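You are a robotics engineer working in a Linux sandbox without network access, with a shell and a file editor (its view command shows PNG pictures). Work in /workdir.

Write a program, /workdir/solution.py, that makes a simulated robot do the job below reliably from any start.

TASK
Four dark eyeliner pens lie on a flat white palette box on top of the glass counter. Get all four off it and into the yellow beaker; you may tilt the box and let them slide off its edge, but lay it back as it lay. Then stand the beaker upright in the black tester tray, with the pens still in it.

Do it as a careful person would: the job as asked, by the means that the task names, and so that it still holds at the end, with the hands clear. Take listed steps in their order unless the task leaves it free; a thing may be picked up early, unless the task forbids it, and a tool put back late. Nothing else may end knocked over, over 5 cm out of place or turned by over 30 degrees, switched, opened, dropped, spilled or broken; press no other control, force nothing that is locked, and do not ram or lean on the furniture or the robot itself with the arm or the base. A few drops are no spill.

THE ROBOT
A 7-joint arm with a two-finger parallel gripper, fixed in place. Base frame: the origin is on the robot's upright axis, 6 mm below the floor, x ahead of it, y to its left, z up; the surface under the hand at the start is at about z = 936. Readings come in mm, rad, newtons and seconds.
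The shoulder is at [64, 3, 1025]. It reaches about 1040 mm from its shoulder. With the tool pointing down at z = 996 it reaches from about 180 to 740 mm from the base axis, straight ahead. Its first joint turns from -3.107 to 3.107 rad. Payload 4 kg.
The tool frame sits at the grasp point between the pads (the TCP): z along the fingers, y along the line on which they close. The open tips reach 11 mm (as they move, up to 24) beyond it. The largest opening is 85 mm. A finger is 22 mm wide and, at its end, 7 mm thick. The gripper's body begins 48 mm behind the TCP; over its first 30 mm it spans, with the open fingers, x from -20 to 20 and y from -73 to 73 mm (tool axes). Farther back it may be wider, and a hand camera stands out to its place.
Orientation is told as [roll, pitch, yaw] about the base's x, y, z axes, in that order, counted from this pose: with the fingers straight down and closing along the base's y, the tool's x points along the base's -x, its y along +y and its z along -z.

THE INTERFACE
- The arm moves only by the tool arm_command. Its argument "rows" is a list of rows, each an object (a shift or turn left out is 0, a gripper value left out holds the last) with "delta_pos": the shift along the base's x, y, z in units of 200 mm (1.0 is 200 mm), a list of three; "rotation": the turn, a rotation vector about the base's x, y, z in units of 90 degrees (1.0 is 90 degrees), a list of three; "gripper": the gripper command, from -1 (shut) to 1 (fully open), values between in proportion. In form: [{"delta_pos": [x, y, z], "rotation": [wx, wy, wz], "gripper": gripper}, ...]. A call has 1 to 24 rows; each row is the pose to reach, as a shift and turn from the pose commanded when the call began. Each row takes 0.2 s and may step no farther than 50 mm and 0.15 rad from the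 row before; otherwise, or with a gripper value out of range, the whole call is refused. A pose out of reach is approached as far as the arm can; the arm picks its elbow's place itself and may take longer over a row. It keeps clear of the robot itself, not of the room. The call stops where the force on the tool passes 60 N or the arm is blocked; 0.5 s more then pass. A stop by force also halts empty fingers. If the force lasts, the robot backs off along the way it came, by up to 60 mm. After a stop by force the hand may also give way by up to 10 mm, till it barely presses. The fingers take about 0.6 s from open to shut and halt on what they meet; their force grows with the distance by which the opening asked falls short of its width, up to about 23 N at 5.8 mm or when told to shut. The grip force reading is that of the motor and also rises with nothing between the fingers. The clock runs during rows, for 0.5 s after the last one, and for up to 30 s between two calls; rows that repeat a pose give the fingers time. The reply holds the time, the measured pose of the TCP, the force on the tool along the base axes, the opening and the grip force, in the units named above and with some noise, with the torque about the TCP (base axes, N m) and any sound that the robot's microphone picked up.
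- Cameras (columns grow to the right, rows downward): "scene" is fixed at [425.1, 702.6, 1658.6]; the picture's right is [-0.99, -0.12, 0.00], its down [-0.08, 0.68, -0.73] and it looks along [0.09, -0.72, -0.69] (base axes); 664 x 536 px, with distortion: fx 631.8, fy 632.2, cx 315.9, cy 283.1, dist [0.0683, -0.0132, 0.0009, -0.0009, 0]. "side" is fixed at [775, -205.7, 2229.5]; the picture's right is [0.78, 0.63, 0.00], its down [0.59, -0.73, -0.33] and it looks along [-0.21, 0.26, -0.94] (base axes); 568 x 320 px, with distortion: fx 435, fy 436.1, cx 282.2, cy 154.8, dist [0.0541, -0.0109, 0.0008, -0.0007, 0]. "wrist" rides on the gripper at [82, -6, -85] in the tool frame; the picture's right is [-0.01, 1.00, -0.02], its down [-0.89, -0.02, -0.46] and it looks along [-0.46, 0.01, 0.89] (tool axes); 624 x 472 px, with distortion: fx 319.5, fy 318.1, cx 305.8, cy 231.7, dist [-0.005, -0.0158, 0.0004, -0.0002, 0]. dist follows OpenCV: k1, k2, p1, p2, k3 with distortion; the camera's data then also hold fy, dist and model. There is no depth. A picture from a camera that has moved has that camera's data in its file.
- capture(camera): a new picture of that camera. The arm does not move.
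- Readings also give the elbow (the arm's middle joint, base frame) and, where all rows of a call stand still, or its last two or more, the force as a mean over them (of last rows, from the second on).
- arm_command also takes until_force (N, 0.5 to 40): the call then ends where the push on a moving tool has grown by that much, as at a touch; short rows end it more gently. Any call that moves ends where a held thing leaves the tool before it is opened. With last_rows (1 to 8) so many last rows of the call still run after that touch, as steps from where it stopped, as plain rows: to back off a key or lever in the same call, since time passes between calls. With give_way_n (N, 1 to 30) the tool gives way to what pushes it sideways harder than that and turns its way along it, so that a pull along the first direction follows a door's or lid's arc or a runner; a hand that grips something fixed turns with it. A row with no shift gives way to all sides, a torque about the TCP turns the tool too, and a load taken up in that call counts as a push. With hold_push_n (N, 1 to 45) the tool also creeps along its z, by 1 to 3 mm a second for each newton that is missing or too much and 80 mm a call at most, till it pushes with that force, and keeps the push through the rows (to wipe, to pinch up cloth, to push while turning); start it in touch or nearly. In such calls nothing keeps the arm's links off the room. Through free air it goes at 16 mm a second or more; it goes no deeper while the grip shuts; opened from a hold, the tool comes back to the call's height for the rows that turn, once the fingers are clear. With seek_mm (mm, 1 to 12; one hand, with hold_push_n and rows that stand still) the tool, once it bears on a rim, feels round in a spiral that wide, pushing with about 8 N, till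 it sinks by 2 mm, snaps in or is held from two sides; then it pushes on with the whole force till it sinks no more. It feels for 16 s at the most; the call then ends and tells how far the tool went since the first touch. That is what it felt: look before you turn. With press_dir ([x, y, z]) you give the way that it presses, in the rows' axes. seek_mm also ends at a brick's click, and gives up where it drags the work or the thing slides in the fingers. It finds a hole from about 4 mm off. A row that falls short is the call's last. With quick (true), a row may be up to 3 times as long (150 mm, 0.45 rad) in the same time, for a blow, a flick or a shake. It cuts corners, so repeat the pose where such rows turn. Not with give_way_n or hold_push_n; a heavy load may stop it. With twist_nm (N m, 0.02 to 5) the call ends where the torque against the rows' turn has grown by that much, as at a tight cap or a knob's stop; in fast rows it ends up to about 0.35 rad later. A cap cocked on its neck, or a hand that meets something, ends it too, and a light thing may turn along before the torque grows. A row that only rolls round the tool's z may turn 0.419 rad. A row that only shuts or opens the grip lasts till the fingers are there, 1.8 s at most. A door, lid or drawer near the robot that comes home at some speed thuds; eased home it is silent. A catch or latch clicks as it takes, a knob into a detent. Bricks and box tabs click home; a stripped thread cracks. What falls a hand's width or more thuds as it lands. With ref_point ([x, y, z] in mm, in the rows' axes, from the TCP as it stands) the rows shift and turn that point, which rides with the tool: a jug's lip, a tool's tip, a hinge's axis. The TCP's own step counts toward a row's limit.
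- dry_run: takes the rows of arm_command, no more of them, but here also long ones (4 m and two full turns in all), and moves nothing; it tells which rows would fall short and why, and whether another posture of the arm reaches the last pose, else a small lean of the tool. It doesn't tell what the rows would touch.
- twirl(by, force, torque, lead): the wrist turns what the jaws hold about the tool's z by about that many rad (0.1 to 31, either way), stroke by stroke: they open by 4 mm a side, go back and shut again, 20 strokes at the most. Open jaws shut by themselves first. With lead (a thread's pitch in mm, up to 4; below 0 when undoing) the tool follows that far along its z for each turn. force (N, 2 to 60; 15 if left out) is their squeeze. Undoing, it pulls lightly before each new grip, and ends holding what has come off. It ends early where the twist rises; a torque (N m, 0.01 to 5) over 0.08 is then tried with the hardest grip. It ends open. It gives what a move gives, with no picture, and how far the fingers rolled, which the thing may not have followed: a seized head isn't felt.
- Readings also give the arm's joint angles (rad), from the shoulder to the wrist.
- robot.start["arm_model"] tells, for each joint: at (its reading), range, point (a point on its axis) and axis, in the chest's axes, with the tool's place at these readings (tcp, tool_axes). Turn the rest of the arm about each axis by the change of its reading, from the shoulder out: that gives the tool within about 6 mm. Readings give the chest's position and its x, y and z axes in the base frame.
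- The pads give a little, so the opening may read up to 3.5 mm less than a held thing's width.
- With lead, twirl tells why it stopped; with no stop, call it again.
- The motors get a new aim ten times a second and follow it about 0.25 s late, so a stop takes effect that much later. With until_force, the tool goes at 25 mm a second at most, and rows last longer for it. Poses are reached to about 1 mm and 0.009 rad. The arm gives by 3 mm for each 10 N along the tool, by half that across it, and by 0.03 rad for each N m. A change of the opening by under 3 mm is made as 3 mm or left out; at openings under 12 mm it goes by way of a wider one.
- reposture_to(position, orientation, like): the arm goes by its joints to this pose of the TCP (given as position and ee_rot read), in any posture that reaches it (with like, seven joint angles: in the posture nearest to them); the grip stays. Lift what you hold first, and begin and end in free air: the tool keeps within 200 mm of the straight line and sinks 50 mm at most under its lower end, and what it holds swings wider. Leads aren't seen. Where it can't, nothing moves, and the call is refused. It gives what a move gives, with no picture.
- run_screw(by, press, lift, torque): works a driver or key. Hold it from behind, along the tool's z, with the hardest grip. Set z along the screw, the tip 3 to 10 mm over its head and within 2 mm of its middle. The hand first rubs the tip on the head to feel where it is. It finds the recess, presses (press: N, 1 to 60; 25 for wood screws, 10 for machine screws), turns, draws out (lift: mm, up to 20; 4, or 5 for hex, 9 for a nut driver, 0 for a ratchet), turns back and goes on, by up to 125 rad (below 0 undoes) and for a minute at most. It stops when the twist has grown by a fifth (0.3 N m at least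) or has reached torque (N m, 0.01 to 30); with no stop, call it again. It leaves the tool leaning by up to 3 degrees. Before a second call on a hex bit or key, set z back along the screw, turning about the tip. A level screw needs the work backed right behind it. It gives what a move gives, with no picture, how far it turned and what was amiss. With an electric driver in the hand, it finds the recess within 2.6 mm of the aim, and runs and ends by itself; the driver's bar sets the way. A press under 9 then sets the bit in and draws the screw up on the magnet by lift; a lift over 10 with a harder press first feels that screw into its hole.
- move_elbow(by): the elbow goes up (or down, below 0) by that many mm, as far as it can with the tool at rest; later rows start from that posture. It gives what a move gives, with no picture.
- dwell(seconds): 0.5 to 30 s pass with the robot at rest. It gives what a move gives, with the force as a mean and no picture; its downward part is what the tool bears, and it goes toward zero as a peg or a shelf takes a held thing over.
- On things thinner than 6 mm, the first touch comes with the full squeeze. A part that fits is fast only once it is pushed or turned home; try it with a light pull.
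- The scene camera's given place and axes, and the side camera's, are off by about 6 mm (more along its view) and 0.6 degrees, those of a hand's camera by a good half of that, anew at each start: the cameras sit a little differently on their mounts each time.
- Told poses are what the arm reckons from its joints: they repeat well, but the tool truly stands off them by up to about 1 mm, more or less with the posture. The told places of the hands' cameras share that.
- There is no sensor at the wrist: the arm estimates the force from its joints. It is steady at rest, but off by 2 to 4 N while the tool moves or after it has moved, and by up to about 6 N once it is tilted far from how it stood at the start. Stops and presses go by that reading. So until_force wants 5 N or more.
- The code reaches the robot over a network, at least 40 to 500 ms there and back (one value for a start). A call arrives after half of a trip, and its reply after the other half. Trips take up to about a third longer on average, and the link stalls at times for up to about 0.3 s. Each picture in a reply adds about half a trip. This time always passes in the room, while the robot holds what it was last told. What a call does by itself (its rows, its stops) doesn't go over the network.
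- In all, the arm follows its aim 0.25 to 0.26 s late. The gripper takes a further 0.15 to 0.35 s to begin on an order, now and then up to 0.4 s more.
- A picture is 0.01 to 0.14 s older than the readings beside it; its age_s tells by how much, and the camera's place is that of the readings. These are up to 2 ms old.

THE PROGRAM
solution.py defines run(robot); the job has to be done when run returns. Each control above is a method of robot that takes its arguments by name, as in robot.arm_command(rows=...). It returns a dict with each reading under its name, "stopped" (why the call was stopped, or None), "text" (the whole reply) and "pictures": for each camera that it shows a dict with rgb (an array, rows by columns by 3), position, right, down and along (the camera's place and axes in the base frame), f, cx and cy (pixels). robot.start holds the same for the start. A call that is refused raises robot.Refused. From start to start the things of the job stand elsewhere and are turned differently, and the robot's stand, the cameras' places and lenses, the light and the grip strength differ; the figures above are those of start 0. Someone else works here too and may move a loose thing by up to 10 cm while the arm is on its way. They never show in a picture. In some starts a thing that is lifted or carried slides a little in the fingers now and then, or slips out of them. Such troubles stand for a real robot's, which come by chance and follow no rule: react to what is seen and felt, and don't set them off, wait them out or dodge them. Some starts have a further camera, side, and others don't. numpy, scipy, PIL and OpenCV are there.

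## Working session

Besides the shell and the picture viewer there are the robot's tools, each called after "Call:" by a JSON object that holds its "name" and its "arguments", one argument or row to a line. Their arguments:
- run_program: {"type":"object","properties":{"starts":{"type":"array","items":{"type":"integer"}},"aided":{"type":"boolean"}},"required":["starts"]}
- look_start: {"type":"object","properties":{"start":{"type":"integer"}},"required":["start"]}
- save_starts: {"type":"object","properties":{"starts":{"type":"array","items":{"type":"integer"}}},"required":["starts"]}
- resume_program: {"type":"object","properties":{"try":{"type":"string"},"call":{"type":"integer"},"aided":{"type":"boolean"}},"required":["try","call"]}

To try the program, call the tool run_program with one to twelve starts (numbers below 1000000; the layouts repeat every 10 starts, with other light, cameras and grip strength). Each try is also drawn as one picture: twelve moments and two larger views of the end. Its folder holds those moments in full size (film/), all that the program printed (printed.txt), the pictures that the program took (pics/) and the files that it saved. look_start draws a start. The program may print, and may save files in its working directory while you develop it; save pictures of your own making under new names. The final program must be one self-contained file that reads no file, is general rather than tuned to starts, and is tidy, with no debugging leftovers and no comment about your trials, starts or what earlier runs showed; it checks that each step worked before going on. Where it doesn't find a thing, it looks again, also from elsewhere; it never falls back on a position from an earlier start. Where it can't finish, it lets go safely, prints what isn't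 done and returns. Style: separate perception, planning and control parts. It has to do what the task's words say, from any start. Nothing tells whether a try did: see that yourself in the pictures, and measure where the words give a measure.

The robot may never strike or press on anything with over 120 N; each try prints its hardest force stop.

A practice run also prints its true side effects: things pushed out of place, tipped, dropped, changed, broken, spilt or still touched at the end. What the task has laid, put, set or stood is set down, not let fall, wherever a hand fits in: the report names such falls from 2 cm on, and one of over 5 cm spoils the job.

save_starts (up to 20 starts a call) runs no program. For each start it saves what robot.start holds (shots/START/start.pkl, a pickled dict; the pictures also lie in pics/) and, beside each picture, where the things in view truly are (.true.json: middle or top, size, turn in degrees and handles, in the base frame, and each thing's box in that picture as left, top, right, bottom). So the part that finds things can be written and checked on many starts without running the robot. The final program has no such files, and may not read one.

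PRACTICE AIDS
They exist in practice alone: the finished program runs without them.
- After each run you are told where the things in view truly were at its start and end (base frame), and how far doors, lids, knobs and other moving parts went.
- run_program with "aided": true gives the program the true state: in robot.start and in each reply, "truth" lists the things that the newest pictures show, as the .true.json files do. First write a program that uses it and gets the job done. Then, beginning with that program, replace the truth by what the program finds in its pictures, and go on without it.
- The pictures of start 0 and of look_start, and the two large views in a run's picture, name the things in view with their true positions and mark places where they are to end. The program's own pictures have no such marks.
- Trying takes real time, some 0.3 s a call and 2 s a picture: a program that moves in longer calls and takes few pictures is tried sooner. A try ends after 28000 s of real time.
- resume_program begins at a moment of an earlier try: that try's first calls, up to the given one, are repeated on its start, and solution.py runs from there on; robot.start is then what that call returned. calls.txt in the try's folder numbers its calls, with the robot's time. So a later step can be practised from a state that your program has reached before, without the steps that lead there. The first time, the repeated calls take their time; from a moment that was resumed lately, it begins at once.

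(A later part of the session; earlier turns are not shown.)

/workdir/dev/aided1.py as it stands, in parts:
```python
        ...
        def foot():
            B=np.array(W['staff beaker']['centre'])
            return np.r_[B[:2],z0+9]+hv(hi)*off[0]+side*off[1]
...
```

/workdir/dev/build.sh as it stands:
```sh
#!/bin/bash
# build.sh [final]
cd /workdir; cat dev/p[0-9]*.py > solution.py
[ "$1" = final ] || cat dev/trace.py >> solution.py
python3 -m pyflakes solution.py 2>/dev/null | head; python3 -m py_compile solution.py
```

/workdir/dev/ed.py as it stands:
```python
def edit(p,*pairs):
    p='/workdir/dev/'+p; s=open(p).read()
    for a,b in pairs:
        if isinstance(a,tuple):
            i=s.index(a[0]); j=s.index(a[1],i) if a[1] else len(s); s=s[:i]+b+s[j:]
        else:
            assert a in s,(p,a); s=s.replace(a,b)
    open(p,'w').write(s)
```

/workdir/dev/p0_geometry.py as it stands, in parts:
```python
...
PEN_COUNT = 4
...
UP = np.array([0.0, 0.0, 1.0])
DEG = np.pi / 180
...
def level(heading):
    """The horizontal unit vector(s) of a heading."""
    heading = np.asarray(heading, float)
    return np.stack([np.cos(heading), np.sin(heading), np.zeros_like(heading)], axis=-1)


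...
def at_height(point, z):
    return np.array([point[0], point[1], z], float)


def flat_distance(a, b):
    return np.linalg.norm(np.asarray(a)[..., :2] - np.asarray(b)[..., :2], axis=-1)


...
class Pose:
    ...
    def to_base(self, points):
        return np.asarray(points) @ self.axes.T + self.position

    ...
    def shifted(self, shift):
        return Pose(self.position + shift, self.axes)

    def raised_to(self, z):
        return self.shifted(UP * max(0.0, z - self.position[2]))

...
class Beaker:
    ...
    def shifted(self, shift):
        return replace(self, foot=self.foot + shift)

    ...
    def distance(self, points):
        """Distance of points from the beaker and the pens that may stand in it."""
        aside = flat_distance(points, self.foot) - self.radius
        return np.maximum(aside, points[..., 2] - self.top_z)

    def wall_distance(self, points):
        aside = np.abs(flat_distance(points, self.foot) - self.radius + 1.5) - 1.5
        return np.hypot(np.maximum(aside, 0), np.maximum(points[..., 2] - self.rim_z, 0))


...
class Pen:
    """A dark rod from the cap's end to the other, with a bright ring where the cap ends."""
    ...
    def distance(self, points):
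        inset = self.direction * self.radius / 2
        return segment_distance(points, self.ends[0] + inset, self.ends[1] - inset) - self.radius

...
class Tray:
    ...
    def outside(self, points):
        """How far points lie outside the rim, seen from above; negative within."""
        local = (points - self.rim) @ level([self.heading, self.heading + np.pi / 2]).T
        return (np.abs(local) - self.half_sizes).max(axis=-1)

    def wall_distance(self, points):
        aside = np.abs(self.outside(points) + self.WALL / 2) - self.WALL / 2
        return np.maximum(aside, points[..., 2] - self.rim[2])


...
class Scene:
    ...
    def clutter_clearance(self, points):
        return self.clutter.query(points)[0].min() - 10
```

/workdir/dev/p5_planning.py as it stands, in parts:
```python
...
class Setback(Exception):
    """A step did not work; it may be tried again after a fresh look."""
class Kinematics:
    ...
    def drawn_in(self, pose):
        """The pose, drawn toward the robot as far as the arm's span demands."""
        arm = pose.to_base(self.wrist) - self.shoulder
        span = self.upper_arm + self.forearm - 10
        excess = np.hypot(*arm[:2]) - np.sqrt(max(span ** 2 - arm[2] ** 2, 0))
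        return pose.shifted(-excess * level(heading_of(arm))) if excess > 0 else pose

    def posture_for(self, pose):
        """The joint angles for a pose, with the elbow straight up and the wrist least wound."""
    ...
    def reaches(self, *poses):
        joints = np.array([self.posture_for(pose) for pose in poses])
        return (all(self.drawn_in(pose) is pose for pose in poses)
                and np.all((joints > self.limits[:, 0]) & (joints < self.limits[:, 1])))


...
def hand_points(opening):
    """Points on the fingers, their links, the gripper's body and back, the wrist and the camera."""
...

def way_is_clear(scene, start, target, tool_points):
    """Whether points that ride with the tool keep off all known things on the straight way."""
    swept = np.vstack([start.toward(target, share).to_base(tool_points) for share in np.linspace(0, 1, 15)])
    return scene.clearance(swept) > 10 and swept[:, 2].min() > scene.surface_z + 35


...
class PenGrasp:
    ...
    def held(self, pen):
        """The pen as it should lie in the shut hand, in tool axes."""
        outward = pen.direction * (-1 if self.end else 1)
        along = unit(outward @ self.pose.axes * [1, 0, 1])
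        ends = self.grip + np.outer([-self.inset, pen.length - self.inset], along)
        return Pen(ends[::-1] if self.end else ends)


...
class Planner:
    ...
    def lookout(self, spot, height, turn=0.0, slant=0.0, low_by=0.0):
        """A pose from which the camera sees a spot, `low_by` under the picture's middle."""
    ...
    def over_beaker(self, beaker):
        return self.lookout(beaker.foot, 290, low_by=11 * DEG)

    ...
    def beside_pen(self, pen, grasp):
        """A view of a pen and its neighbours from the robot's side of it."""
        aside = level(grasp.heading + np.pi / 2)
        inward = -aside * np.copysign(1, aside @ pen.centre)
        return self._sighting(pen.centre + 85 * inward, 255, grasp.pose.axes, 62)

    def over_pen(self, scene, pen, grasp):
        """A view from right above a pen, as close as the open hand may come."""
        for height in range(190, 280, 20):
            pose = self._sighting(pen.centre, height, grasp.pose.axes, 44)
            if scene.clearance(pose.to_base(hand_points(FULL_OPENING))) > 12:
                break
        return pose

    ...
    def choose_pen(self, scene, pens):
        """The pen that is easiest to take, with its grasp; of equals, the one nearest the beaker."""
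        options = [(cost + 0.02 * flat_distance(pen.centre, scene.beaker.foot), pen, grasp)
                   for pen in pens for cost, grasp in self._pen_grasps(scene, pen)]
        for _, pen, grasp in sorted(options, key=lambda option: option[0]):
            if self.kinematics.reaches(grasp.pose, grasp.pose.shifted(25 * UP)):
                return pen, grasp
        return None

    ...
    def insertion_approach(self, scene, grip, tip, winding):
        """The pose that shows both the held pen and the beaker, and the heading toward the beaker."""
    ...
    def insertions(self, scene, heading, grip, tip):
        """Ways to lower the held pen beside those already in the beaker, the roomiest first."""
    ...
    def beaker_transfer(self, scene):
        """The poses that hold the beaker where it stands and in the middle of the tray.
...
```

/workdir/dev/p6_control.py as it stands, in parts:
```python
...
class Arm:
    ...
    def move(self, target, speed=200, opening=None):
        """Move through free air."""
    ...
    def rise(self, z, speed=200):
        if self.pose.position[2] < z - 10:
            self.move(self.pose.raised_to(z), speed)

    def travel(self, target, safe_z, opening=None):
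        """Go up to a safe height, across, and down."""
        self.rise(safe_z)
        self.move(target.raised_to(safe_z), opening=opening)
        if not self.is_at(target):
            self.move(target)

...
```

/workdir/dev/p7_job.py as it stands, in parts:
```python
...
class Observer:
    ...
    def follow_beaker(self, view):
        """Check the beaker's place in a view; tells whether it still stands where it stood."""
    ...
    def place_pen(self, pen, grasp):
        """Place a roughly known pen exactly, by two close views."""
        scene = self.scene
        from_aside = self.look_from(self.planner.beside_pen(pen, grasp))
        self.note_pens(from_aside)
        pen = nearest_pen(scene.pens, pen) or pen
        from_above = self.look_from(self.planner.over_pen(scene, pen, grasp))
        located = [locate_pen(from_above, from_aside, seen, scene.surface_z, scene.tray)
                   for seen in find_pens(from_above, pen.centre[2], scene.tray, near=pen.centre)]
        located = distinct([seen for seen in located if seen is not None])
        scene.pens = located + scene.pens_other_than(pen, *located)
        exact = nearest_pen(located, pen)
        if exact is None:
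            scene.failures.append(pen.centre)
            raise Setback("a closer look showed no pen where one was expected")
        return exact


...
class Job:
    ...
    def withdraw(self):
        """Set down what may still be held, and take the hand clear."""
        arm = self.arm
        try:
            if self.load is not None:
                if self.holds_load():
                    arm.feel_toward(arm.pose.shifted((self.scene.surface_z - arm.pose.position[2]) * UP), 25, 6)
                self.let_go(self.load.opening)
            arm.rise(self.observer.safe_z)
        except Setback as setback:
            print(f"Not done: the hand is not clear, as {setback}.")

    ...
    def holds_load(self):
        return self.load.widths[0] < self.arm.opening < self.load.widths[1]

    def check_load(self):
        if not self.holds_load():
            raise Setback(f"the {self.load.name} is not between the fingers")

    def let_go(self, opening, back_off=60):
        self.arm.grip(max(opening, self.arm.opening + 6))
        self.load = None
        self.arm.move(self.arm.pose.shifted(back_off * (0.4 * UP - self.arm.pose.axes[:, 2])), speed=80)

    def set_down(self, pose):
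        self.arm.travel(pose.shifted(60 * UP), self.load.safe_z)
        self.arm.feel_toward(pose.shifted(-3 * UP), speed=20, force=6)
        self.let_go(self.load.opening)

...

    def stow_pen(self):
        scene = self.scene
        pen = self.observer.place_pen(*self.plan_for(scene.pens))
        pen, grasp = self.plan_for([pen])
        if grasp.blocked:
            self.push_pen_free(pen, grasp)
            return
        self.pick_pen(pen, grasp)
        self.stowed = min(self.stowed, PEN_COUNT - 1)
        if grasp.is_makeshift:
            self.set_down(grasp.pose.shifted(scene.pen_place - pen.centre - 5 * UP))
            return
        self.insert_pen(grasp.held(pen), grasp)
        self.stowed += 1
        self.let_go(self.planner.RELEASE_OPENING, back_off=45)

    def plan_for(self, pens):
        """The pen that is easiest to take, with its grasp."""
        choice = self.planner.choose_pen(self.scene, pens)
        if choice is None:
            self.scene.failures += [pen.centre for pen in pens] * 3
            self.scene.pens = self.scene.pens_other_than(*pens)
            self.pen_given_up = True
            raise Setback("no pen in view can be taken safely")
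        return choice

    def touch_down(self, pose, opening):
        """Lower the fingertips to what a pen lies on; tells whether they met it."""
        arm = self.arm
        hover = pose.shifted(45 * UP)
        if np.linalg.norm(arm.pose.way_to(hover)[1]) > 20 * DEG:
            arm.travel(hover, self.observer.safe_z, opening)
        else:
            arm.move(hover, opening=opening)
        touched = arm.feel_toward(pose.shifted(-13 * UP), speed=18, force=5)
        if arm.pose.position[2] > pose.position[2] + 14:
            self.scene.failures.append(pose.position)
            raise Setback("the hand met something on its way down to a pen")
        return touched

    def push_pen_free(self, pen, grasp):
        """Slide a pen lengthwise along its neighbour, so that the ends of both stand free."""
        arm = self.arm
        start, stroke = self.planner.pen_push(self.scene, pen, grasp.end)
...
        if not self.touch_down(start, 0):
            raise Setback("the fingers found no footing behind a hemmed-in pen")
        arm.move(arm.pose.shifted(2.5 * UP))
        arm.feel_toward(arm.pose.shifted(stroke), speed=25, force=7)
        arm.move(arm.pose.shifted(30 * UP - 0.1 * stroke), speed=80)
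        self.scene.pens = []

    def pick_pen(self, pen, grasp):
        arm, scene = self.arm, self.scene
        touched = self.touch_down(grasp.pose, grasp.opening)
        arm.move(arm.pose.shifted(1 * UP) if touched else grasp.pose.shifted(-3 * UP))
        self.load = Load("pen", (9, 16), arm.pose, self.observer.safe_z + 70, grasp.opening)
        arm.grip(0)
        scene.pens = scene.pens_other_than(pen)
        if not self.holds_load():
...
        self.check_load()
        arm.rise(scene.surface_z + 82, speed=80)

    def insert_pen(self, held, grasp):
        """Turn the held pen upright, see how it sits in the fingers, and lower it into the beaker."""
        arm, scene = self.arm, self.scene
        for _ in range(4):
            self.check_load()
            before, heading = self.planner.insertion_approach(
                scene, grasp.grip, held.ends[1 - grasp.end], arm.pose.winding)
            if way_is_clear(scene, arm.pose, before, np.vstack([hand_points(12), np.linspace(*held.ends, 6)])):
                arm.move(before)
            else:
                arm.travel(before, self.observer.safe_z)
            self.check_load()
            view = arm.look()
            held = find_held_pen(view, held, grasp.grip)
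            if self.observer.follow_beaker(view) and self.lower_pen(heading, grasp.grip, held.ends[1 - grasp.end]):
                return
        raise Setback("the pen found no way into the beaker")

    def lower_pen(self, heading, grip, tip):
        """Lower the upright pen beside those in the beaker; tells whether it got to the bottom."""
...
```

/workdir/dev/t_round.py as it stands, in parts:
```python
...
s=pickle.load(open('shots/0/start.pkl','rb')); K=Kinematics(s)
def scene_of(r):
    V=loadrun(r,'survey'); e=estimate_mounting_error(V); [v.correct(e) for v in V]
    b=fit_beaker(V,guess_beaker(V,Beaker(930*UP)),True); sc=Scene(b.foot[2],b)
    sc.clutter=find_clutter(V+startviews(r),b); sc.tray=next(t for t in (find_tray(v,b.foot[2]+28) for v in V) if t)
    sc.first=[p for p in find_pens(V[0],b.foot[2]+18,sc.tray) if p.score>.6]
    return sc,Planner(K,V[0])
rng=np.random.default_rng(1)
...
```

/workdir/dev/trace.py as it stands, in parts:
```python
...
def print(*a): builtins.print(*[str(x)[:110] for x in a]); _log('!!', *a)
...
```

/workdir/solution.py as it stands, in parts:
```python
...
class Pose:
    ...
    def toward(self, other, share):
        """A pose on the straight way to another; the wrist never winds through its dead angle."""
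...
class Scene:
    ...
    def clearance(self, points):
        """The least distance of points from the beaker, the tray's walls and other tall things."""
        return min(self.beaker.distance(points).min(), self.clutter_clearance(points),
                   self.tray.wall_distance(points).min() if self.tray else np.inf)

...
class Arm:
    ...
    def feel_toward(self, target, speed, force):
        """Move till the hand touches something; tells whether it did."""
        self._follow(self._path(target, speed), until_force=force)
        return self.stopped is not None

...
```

```bash
cd /workdir && grep -v "fit_beaker" runs/020_start43/log.txt | cut -c1-200 | sed -n 18,125p
```

```text
#12 t340.3 Pose[ 665.5  280.3 1106.5]w-1 q [ 0.4  0.4 -0.   1.3  0.1  0.7 -0.1] F [-2.5, -0.1, 1.3] w 85.2  
#13 look c06 look_into_beaker wrist
 = find_beaker Beaker[680.9 281.  929.9]h97.2r39.2
 = covered 198
#14 t343.4 Pose[ 370.5  186.2 1129.9]w-1 q [ 0.5 -0.2 -0.1  1.9  0.   1.  -0.1] F [-1.6, -0.5, 1.1] w 85.2  
#15 look c07 search_for_pens wrist
 = pens_in []
#16 t347.4 Pose[ 516.3  256.6 1131.3]w-1 q [ 0.5  0.2 -0.1  1.5  0.1  1.  -0.1] F [-2.5, -1.4, 0.0] w 85.2  
#17 look c08 search_for_pens wrist
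 = pens_in [Pen[632.1 398.3 947.9 630.4 283.1 947.9]L115s0.68]
 = plan_for [Pen[632.1 398.3 947.9 630.4 283.1 947.9]L115s0.68, Grasp(Pose[631.9 381.5 968.4]w58 o30 e1 i98 p15)]
#18 t352.2 Pose[ 539.2  269.5 1103.6]w63 q [ 0.2  0.5 -0.3  1.  -0.1  1.5  1.1] F [0.7, -0.9, 0.0] w 85.2  
#19 look c09 place_pen wrist
 = pens_in [Pen[632.  399.6 947.9 629.9 283.5 947.9]L116s0.70, Pen[579.8 470.6 947.9 663.9 391.6 947.9]L115s0.49]
#20 t355.6 Pose[ 625.3  311.7 1089.7]w63 q [ 0.3  0.8 -0.3  0.5 -0.   1.7  1.1] F [0.5, 0.7, 0.2] w 85.2  
#21 t356.7 Pose[ 624.8  311.6 1077.7]w63 q [ 0.3  0.8 -0.3  0.6 -0.   1.6  1.1] F [0.3, -0.8, 1.2] w 85.2  
#22 look c10 place_pen wrist
 = locate_pen Pen[633.2 400.7 943.7 632.7 283.3 941.8]L117s0.70
 = place_pen Pen[633.2 400.7 943.7 632.7 283.3 941.8]L117s0.70
 = plan_for [Pen[633.2 400.7 943.7 632.7 283.3 941.8]L117s0.70, Grasp(Pose[633.3 381.7 963.9]w37 o36 e1 i98 p15)]
#23 t359.3 Pose[ 625.   311.8 1089.5]w63 q [ 0.3  0.8 -0.3  0.5 -0.   1.7  1.1] F [-0.2, -0.9, -0.4] w 85.2  
#24 t360.9 Pose[ 633.1  381.5 1091. ]w36 q [ 0.5  0.9 -0.2  0.4 -0.   1.7  0.6] F [-1.0, -1.5, 2.1] w 35.6  
#25 t362.6 Pose[ 633.7  381.9 1008.3]w37 q [ 0.5  0.8 -0.2  0.8 -0.   1.3  0.6] F [-1.4, -0.1, 0.6] w 35.6  
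#26 t366.6 Pose[633.2 381.8 959.5]w37 q [ 0.4  0.9 -0.2  0.9 -0.   1.2  0.6] F [-0.7, -1.0, 1.4] w 35.6 stopped in row 17: the force on the tool changed by as much as was ask {'stopped in row 17': "th
 = feel True [-0.1  0.1  8.6]
#27 t367.6 Pose[633.4 381.9 960.5]w37 q [ 0.4  0.9 -0.2  0.9 -0.   1.2  0.6] F [-0.5, -1.0, 1.0] w 35.6  
#28 t369.5 Pose[633.5 381.9 961. ]w37 q [ 0.4  0.9 -0.2  0.9 -0.   1.2  0.6] F [-0.4, -0.7, 1.3] w 12.7  
#29 t371.2 Pose[ 633.6  381.5 1011.9]w37 q [ 0.5  0.8 -0.2  0.7 -0.   1.4  0.6] F [-0.5, -1.2, 1.0] w 12.7  
#30 t373.2 Pose[ 595.9  359.9 1159.8]w36 q [ 0.5  0.8 -0.2  0.3 -0.   1.8  0.6] F [-0.3, -0.2, -1.3] w 12.7  
#31 t375.3 Pose[ 406.6  237.3 1159.1]w38 q [ 0.3  0.1 -0.2  1.4 -0.1  1.4  0.7] F [1.1, 1.4, 0.0] w 12.7  
#32 t377.0 Pose[ 406.3  236.6 1024.2]w37 q [ 0.3  0.2 -0.2  1.8 -0.1  1.   0.7] F [0.5, 0.2, 1.5] w 12.7  
#33 t380.6 Pose[406.6 237.2 976.5]w37 q [ 0.3  0.2 -0.2  1.9 -0.1  0.8  0.8] F [1.5, -1.5, 2.5] w 12.7 stopped in row 15: the force on the tool changed by as much as was ask {'stopped in row 15': "the
 = feel True [ 0.3  0.5 15.5]
#34 t382.5 Pose[406.6 237.2 976.5]w37 q [ 0.3  0.2 -0.2  1.9 -0.1  0.8  0.8] F [1.6, -1.9, 1.7] w 36.0  
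#35 t384.6 Pose[ 400.9  222.5 1058.5]w39 q [ 0.2  0.1 -0.2  1.7 -0.2  1.1  0.8] F [-1.0, -1.1, 0.0] w 36.0  
#36 t385.6 Pose[ 401.   222.2 1089.8]w39 q [ 0.2  0.1 -0.2  1.7 -0.2  1.2  0.8] F [-0.2, -1.6, -0.5] w 36.0  
#37 t388.3 Pose[ 665.4  280.9 1105.5]w-0 q [ 0.4  0.4 -0.   1.3  0.1  0.7 -0.1] F [-3.4, -0.2, -0.2] w 85.2  
#38 look c11 look_into_beaker wrist
 = find_beaker Beaker[680.9 281.  929.9]h97.2r39.2
 = covered 197
#39 t391.4 Pose[ 370.9  185.4 1131.4]w-1 q [ 0.5 -0.2 -0.1  1.9  0.   1.  -0.1] F [-2.4, -0.7, -0.1] w 85.2  
#40 look c12 search_for_pens wrist
 = pens_in [Pen[413.2 253.9 947.9 366.2 143.  947.9]L120s0.77]
 = plan_for [Pen[413.2 253.9 947.9 366.2 143.  947.9]L120s0.77, Grasp(Pose[410.3 246.9 968.6]w-144 o30 e0 i14 p30)]
#41 t398.3 Pose[ 361.9  324.8 1094.7]w-145 q [ 0.9  0.7  0.   0.9  0.1  2.  -2.7] F [-1.0, -2.5, 3.2] w 85.2  
#42 t399.4 Pose[ 361.8  325.8 1094.1]w-146 q [ 1.   0.7  0.3  0.9  0.   2.1 -2.6] F [-3.0, -2.6, 2.9] w 85.2  {'out of reach, approached as far as the arm can': 'row 1 (row 1: joint 6 at its end (1 is
#43 t400.5 Pose[ 361.5  326.9 1095.6]w-147 q [ 1.   0.7  0.3  0.9  0.   2.  -2.6] F [-3.5, -3.3, 3.5] w 85.2  {'out of reach, approached as far as the arm can': 'row 2 (row 2: joint 6 at its end (1 is
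#44 t401.6 Pose[ 361.2  327.7 1095.5]w-149 q [ 1.   0.7  0.3  0.9  0.   2.  -2.6] F [-2.5, -3.2, 2.9] w 85.2  {'out of reach, approached as far as the arm can': 'row 2 (row 2: joint 6 at its end (1 is
!! Setback: the arm fell short of its aim.
#45 t406.3 Pose[ 658.5  282.3 1106.2]w-4 q [ 0.3  0.4 -0.2  1.3  0.2  0.8 -0.3] F [-5.2, -0.8, 0.7] w 85.2  
#46 t407.1 Pose[ 664.2  280.2 1106. ]w-0 q [ 0.3  0.4 -0.2  1.3  0.2  0.7 -0.2] F [-4.1, 0.0, 0.7] w 85.2  
#47 look c13 look_into_beaker wrist
 = find_beaker Beaker[680.9 280.8 929.9]h97.2r39.2
 = covered 200
 = plan_for [Pen[413.2 253.9 947.9 366.2 143.  947.9]L120s0.77, Grasp(Pose[410.3 246.9 968.6]w-144 o30 e0 i14 p30)]
#48 t412.6 Pose[ 387.5  329.9 1092.2]w-142 q [ 1.   0.7  0.3  0.8  0.   2.1 -2.5] F [-2.8, -3.2, 3.4] w 85.2  {'out of reach, approached as far as the arm can': 'row 20 (row 20: joint 6 at its end (1 
#49 t413.5 Pose[ 385.  330. 1093.]w-144 q [ 1.   0.7  0.3  0.8  0.   2.  -2.5] F [-1.8, -1.6, 4.2] w 85.2  {'out of reach, approached as far as the arm can': 'row 1 (row 1: joint 6 at its end (1 is at
#50 t414.3 Pose[ 382.3  330.3 1094.5]w-144 q [ 1.   0.7  0.3  0.8  0.   2.1 -2.6] F [-2.4, -0.8, 3.5] w 85.2  {'out of reach, approached as far as the arm can': 'row 1 (row 1: joint 6 at its end (1 is
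!! Setback: the arm fell short of its aim.
#51 t419.1 Pose[ 658.4  281.5 1105.8]w-4 q [ 0.3  0.4 -0.2  1.3  0.2  0.8 -0.3] F [-4.4, -1.7, 1.3] w 85.2  
#52 t420.1 Pose[ 665.8  280.  1105.2]w-0 q [ 0.3  0.4 -0.2  1.3  0.2  0.7 -0.2] F [-3.4, -0.9, 0.7] w 85.2  
#53 look c14 look_into_beaker wrist
 = find_beaker Beaker[680.8 280.7 929.9]h97.2r39.2
 = covered 191
 = plan_for [Pen[413.2 253.9 947.9 366.2 143.  947.9]L120s0.77, Grasp(Pose[410.3 246.9 968.6]w-144 o30 e0 i14 p30)]
#54 t425.4 Pose[ 386.   331.3 1094.9]w-143 q [ 1.   0.7  0.2  0.8  0.1  2.1 -2.5] F [-0.1, -2.1, 3.2] w 85.2  {'out of reach, approached as far as the arm can': 'row 20 (row 20: joint 6 at its end (1 
#55 t426.2 Pose[ 383.2  331.1 1093.5]w-144 q [ 1.   0.7  0.3  0.8  0.1  2.1 -2.6] F [-0.3, -1.8, 3.2] w 85.2  {'out of reach, approached as far as the arm can': 'row 1 (row 1: joint 6 at its end (1 is
#56 t427.1 Pose[ 381.2  332.1 1094.6]w-145 q [ 1.   0.7  0.3  0.8  0.   2.1 -2.6] F [0.5, -2.2, 2.4] w 85.2  {'out of reach, approached as far as the arm can': 'row 1 (row 1: joint 6 at its end (1 is 
#57 t428.0 Pose[ 379.4  331.7 1094.6]w-146 q [ 1.   0.7  0.3  0.8  0.   2.  -2.6] F [-0.4, -1.6, 4.1] w 85.2  {'out of reach, approached as far as the arm can': 'row 1 (row 1: joint 6 at its end (1 is
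!! Setback: the arm fell short of its aim.
#58 t432.6 Pose[ 658.5  281.  1106.1]w-4 q [ 0.3  0.4 -0.2  1.3  0.2  0.8 -0.3] F [-4.6, 0.9, 0.9] w 85.2  
#59 t433.5 Pose[ 665.8  280.2 1105.5]w-0 q [ 0.3  0.4 -0.2  1.3  0.2  0.7 -0.2] F [-4.9, 0.8, 1.4] w 85.2  
#60 look c15 look_into_beaker wrist
 = find_beaker Beaker[681.  281.2 929.9]h97.2r39.2
 = covered 195
 = plan_for [Pen[413.2 253.9 947.9 366.2 143.  947.9]L120s0.77, Grasp(Pose[410.3 246.9 968.6]w-144 o30 e0 i14 p30)]
#61 t438.8 Pose[ 385.6  331.1 1093.9]w-143 q [ 1.   0.7  0.3  0.8  0.   2.1 -2.5] F [-2.9, -0.5, 4.0] w 85.2  {'out of reach, approached as far as the arm can': 'row 20 (row 20: joint 6 at its end (1 
#62 t439.7 Pose[ 383.1  330.9 1094.1]w-144 q [ 1.   0.7  0.3  0.8  0.   2.1 -2.5] F [-1.1, -2.1, 3.7] w 85.2  {'out of reach, approached as far as the arm can': 'row 1 (row 1: joint 6 at its end (1 is
#63 t440.5 Pose[ 381.7  331.  1094.1]w-145 q [ 1.   0.7  0.3  0.8  0.   2.1 -2.6] F [-1.7, -2.6, 4.4] w 85.2  {'out of reach, approached as far as the arm can': 'row 1 (row 1: joint 6 at its end (1 is
#64 t441.6 Pose[ 378.9  331.2 1094.5]w-146 q [ 1.   0.7  0.3  0.8  0.   2.  -2.6] F [-2.8, -1.1, 4.5] w 85.2  {'out of reach, approached as far as the arm can': 'row 1 (row 1: joint 6 at its end (1 is
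!! Setback: the arm fell short of its aim.
#65 t446.3 Pose[ 658.3  282.5 1105.6]w-4 q [ 0.4  0.4 -0.2  1.3  0.2  0.8 -0.2] F [-3.1, 0.2, 0.3] w 85.2  
#66 t447.1 Pose[ 665.3  280.  1105.4]w-1 q [ 0.3  0.4 -0.2  1.3  0.2  0.7 -0.2] F [-4.0, -0.1, 1.5] w 85.2  
#67 look c16 look_into_beaker wrist
 = find_beaker Beaker[680.8 281.  929.9]h97.2r39.2
 = covered 189
 = plan_for [Pen[413.2 253.9 947.9 366.2 143.  947.9]L120s0.77, Grasp(Pose[410.3 246.9 968.6]w-144 o30 e0 i14 p30)]
#68 t452.4 Pose[ 386.3  330.  1094.6]w-143 q [ 1.   0.7  0.3  0.8  0.   2.  -2.5] F [-1.5, -1.9, 3.6] w 85.2  {'out of reach, approached as far as the arm can': 'row 20 (row 20: joint 6 at its end (1 
#69 t453.2 Pose[ 384.5  331.2 1094.4]w-144 q [ 1.   0.7  0.3  0.8  0.   2.1 -2.5] F [-1.5, -2.6, 3.2] w 85.2  {'out of reach, approached as far as the arm can': 'row 1 (row 1: joint 6 at its end (1 is
#70 t454.3 Pose[ 381.6  330.9 1093.9]w-145 q [ 1.   0.7  0.3  0.8  0.   2.1 -2.6] F [-2.0, -3.2, 4.7] w 85.2  {'out of reach, approached as far as the arm can': 'row 1 (row 1: joint 6 at its end (1 is
!! Setback: the arm fell short of its aim.
#71 t459.0 Pose[ 657.7  282.2 1106.4]w-4 q [ 0.3  0.4 -0.2  1.3  0.2  0.8 -0.2] F [-3.4, -0.4, 0.8] w 85.2  
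#72 t459.8 Pose[ 665.9  279.8 1105.9]w-0 q [ 0.3  0.4 -0.2  1.3  0.2  0.7 -0.2] F [-2.8, -0.7, 1.8] w 85.2  
#73 look c17 look_into_beaker wrist
 = find_beaker Beaker[680.9 281.1 929.9]h97.2r39.2
 = covered 203
 = plan_for [Pen[413.2 253.9 947.9 366.2 143.  947.9]L120s0.77, Grasp(Pose[410.3 246.9 968.6]w-144 o30 e0 i14 p30)]
#74 t465.1 Pose[ 386.   329.9 1093.4]w-143 q [ 1.   0.7  0.3  0.8  0.   2.1 -2.5] F [-0.4, -3.6, 3.2] w 85.2  {'out of reach, approached as far as the arm can': 'row 20 (row 20: joint 6 at its end (1 
#75 t466.0 Pose[ 384.   330.6 1093.1]w-144 q [ 1.   0.7  0.3  0.8  0.   2.1 -2.5] F [-1.4, -4.2, 3.0] w 85.2  {'out of reach, approached as far as the arm can': 'row 1 (row 1: joint 6 at its end (1 is
#76 t466.8 Pose[ 382.1  331.  1093.7]w-145 q [ 1.   0.7  0.3  0.8  0.   2.  -2.6] F [0.0, -3.6, 2.1] w 85.2  {'out of reach, approached as far as the arm can': 'row 1 (row 1: joint 6 at its end (1 is 
#77 t467.7 Pose[ 379.3  330.7 1094.7]w-146 q [ 1.   0.7  0.3  0.8  0.   2.  -2.6] F [-0.9, -1.8, 1.9] w 85.2  {'out of reach, approached as far as the arm can': 'row 1 (row 1: joint 6 at its end (1 is
!! Setback: the arm fell short of its aim.
#78 t472.4 Pose[ 658.2  281.9 1106.2]w-4 q [ 0.3  0.4 -0.2  1.3  0.2  0.8 -0.3] F [-2.5, -0.2, 0.6] w 85.2  
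#79 t473.3 Pose[ 666.3  280.6 1105.9]w-0 q [ 0.3  0.4 -0.2  1.3  0.2  0.7 -0.2] F [-3.1, -0.5, 0.6] w 85.2  
#80 look c18 look_into_beaker wrist
 = find_beaker Beaker[681.  281.  929.9]h97.2r39.2
 = covered 201
 = plan_for [Pen[413.2 253.9 947.9 366.2 143.  947.9]L120s0.77, Grasp(Pose[410.3 246.9 968.6]w-144 o30 e0 i14 p30)]
```

```bash
cd /workdir && python3 - <<'E'
exec(open('/workdir/dev/ed.py').read())
edit('p5_planning.py',
('''            if self.kinematics.reaches(grasp.pose, grasp.pose.shifted(25 * UP)):
                return pen, grasp
''','''            on_the_way = map(self.kinematics.drawn_in, (
                self.beside_pen(pen, grasp), self.over_pen(scene, pen, grasp), grasp.pose.shifted(200 * UP)))
            if self.kinematics.reaches(grasp.pose, grasp.pose.shifted(25 * UP), *on_the_way):
                return pen, grasp
'''))
edit('p7_job.py',
(('    def stow_pen(self):','    def plan_for'),
'''    def stow_pen(self):
        scene = self.scene
        pen, grasp = self.plan_for(scene.pens)
        try:
            pen, grasp = self.plan_for([self.observer.place_pen(pen, grasp)])
            if grasp.blocked:
                self.push_pen_free(pen, grasp)
                raise Setback("a pen had to be pushed free of its neighbour first")
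            self.pick_pen(pen, grasp)
        except Setback:
            scene.failures.append(grasp.pose.position)
            raise
        self.stowed = min(self.stowed, PEN_COUNT - 1)
        if grasp.is_makeshift:
            self.set_down(grasp.pose.shifted(scene.pen_place - pen.centre - 5 * UP))
        else:
            self.insert_pen(grasp.held(pen), grasp)
            self.stowed += 1
            self.let_go(self.planner.RELEASE_OPENING, back_off=45)

'''),
('''            self.scene.failures.append(pose.position)
''',''),
('''        self.scene.failures.append(grasp.pose.position)
        if not self.touch_down''','''        if not self.touch_down'''),
('''        if not self.holds_load():
            scene.failures.append(grasp.pose.position)
        self.check_load()''','''        self.check_load()'''),
('''            scene.failures.append(pen.centre)
            raise Setback("a closer''','''            raise Setback("a closer'''),
)
E
cat > dev/t_sweep.py <<'E'
__name__='x'
exec(open('/workdir/dev/t_round.py').read())
import collections
class A(Arm):
    def __init__(s,pose): s.kinematics=K; s.pose=pose; s.bad=[]; s.tag=''; s.low=collections.defaultdict(lambda:999)
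    def _run(s,poses,**k):
        for p in poses:
            q=K.posture_for(p)
            if np.any(q<K.limits[:,0]-.04) or np.any(q>K.limits[:,1]+.04): s.bad.append((s.tag,int(np.argmax(np.abs(q)-K.limits[:,1]))+1))
            s.low[s.tag]=min(s.low[s.tag],s.sc.beaker.distance(p.to_base(hand_points(s.asked_opening))).min())
        s.pose=poses[-1]; s.stopped=None
cnt=collections.Counter(); T=0
for r in sorted(glob.glob('runs/007_*')):
    sc,P=scene_of(r); b=sc.beaker; n=0; pp=np.mean([p.centre for p in sc.first],0); z=sc.surface_z
    while n<30:
        c=at_height(pp+rng.uniform(0,.7)*(b.foot-pp)+rng.normal(0,60,3),z+rng.choice([6,22])); u=level(rng.uniform(0,6.3))*57
        pen=Pen(np.array([c-u,c+u])); pts=np.linspace(*pen.ends,20)
        if b.distance(pts).min()<0 or sc.tray.wall_distance(pts).min()<6 or sc.clutter_clearance(pts+25*UP)<0: continue
        n+=1; t=time.time(); ch=P.choose_pen(sc,[pen]); T=max(T,time.time()-t)
        if ch is None: cnt['none']+=1; print(r,'none',pen.ends.ravel()); continue
        g=ch[1]; a=A(P.over_beaker(b)); a.sc=sc; a.asked_opening=85
        a.tag='beside'; a.travel(P.beside_pen(pen,g),z+160); a.tag='over'; a.travel(P.over_pen(sc,pen,g),z+160)
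        a.tag='hover'; a.move(g.pose.shifted(45*UP),opening=g.opening); a.tag='grasp'; a.move(g.pose); a.asked_opening=12; a.tag='rise'; a.rise(z+82)
        if not g.is_makeshift:
            h=g.held(pen); bef,hd=P.insertion_approach(sc,g.grip,h.ends[1-g.end],a.pose.winding); a.tag='carry'
            if way_is_clear(sc,a.pose,bef,np.vstack([hand_points(12),np.linspace(*h.ends,6)])): a.move(bef)
            else: a.travel(bef,z+160)
            a.tag='back'; a.travel(g.pose.shifted(60*UP),z+230)
        low={k:round(v) for k,v in a.low.items() if v<-2}
        if a.bad or low: cnt['bad']+=1; print(r,set(a.bad),low,g.pose.position,round(g.pose.winding/DEG),g.inset)
        else: cnt['ok']+=1
        cnt[f'w{abs(g.pose.winding/DEG)//30*30:.0f}']+=1
print(cnt,T)
E
time python3 dev/t_sweep.py
```

```text
runs/007_start102 none [606.3 376.9 942.1 634.2 487.5 942.1]
runs/007_start107 none [609.3 190.8 937.1 691.7 112.1 937.1]
runs/007_start107 set() {'hover': -3} [620.9 327.3 957.8] 6 98
runs/007_start108 none [843.4 208.4 956.5 787.2 307.6 956.5]
Counter({'ok': 296, 'w30': 95, 'w60': 92, 'w0': 88, 'w90': 22, 'none': 3, 'bad': 1}) 0.14736390113830566
real	1m14.257s
user	1m14.744s
sys	0m0.490s
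```

```bash
cd /workdir && python3 - <<'E'
exec(open('/workdir/dev/ed.py').read())
edit('p5_planning.py',('if excess > 0 else pose','if excess > 0.1 else pose'))
s=open('/workdir/dev/t_sweep.py').read()
open('/workdir/dev/t_sweep2.py','w').write(s[:s.index('cnt=coll')]+'''cnt=collections.Counter()
for r in sorted(glob.glob('runs/007_*')):
    sc,P=scene_of(r); b0=sc.beaker; t0=sc.tray; n=0; pp=np.mean([p.centre for p in sc.first],0); z=sc.surface_z
    while n<24:
        d=rng.uniform(30,100)*level(rng.uniform(0,6.3))*(n>0)
        sc.beaker,sc.tray=(b0.shifted(d),t0) if n%3 else (b0,replace(t0,rim=t0.rim+d)); b=sc.beaker
        if sc.tray.outside(b.foot)<42 or sc.clutter_clearance(b.foot[None]+40*UP)<32 or flat_distance(b.foot,pp)<130: continue
        n+=1; pen,g=P.choose_pen(sc,sc.first); a=A(g.pose.raised_to(z+82)); a.sc=sc; a.asked_opening=12
        try:
            h=g.held(pen); bef,hd=P.insertion_approach(sc,g.grip,h.ends[1-g.end],a.pose.winding); a.tag='carry'
            if way_is_clear(sc,a.pose,bef,np.vstack([hand_points(12),np.linspace(*h.ends,6)])): a.move(bef)
            else: a.travel(bef,z+160)
            a.tag='_in'
            for w in P.insertions(sc,hd,g.grip,h.ends[1-g.end]):
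                if not K.reaches(w.above,w.release): a.bad.append('insertion')
            a.tag='top'; a.asked_opening=85; a.travel(P.over_beaker(b),z+160); a.tag='tray'; a.travel(P.lookout(at_height(sc.tray.rim,z),330),z+160)
            gr,pl=P.beaker_transfer(sc); cz=pl.position[2]+69; a.tag='before'; a.travel(gr.shifted(-90*gr.axes[:,2]),z+160)
            a.tag='_g'; a.move(gr); a.rise(cz); a.move(pl.raised_to(cz)); a.move(pl)
            if not K.reaches(gr.raised_to(cz),pl.raised_to(cz)): a.bad.append('lift')
        except Setback as e: a.bad.append(str(e))
        low={k:round(v) for k,v in a.low.items() if v<3 and k[0]!='_'}
        if a.bad or low: cnt['bad']+=1; print(r,set(a.bad),low,b.foot,round(np.hypot(*b.foot[:2])),d)
        else: cnt['ok']+=1
print(cnt)
''')
E
python3 dev/t_sweep.py > /tmp/a.txt 2>&1 & python3 dev/t_sweep2.py | cut -c1-170 | tail -40; wait; cat /tmp/a.txt
```

```text
runs/007_start108 {'the beaker is out of reach with the pen upright'} {} [846.  304.1 934.5] 899 [86.4 27.8  0. ]
runs/007_start109 {'the beaker is out of reach with the pen upright'} {} [889.9 279.3 925.1] 933 [76.2 53.8  0. ]
runs/007_start109 {'the beaker is out of reach with the pen upright'} {} [890.6 190.5 925.1] 911 [ 76.9 -34.9   0. ]
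runs/007_start109 {'the beaker is out of reach with the pen upright'} {} [873.6 294.1 925.1] 922 [59.9 68.7  0. ]
runs/007_start109 {'the beaker is out of reach with the pen upright'} {} [872.4 235.  925.1] 904 [58.7  9.5  0. ]
runs/007_start109 {'the beaker is out of reach with the pen upright'} {} [860.7 254.2 925.1] 897 [47.  28.8  0. ]
Counter({'ok': 234, 'bad': 6})
runs/007_start102 none [606.3 376.9 942.1 634.2 487.5 942.1]
runs/007_start107 none [609.3 190.8 937.1 691.7 112.1 937.1]
runs/007_start107 set() {'hover': -3} [620.9 327.3 957.8] 6 98
runs/007_start108 none [843.4 208.4 956.5 787.2 307.6 956.5]
Counter({'ok': 296, 'w30': 95, 'w60': 92, 'w0': 88, 'w90': 22, 'none': 3, 'bad': 1}) 0.13846969604492188
```

```bash
cd /workdir && python3 - <<'E'
exec(open('/workdir/dev/ed.py').read())
edit('p7_job.py',
('''                if self.holds_load():
                    arm.feel_toward(arm.pose.shifted((self.scene.surface_z - arm.pose.position[2]) * UP), 25, 6)
''','''                if self.holds_load():
                    height = arm.pose.position[2] - self.scene.surface_z
                    arm.feel_toward(arm.pose.shifted(-height * UP), speed=25, force=6)
'''),
('''            if way_is_clear(scene, arm.pose, before, np.vstack([hand_points(12), np.linspace(*held.ends, 6)])):
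''','''            if way_is_clear(scene, arm.pose, before, held):
'''),
('''            if self.observer.follow_beaker(view) and self.lower_pen(heading, grasp.grip, held.ends[1 - grasp.end]):
''','''            tip = held.ends[1 - grasp.end]
            if self.observer.follow_beaker(view) and self.lower_pen(heading, grasp.grip, tip):
'''))
edit('p5_planning.py',
(('def way_is_clear','    return scene.clearance(swept)'),
'''def way_is_clear(scene, start, target, held_pen):
    """Whether the hand and the pen in it keep off all known things on the straight way."""
    riding = np.vstack([hand_points(12), np.linspace(*held_pen.ends, 6)])
    swept = np.vstack([start.toward(target, share).to_base(riding) for share in np.linspace(0, 1, 15)])
'''))
E
awk 'length>110 {print FILENAME": "FNR": "length}' dev/p[0-9]*.py; dev/build.sh; grep -c SCEN solution.py; cat dev/summ.py
```

```text
0
import sys,re
for d in sys.argv[1:]:
    L=open(d+'/log.txt').read().split('\n'); out=[]
    for i,l in enumerate(L):
        if l.startswith(' = fit_beaker') and not out and 'None' not in l: out.append(re.sub(' +',' ',l.split('Beaker')[1]))
        if l.startswith(' = feel'): out.append(l.split()[2][0]+l.strip(' ]').split()[-1].strip('['))
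        if l.startswith(' = plan_for') and L[i-1].startswith(' = place_pen'):
            g=l.split('Grasp')[1].split(']w')[1][:-2].split(' ',1)[1]; out.append('|'+('' if g=='o30 e0 i14 p30' else g))
        if l.startswith((' = push',' = put_back')): out.append(l.split()[1]); continue
        if l.startswith(' = covered'): out.append('c'+l.split()[-1])
        if l.startswith(' = rim_off'): out.append('rim%.1f'%float(l.split()[-1]))
        if l.startswith('!!') and 'Done' not in l: out.append('{'+[x for x in L[:i] if x[0]=='#'][-1].split()[0]+l[11:45]+'}')
        if 'heard' in l or 'out of reach' in l: out.append('<'+l.split()[0]+l[l.rfind('{'):][:24]+'>')
        if 'None' in l and 'find_tray' not in l: out.append('<'+l[3:]+'>')
    print(d.split('start')[1],' '.join(out))
```

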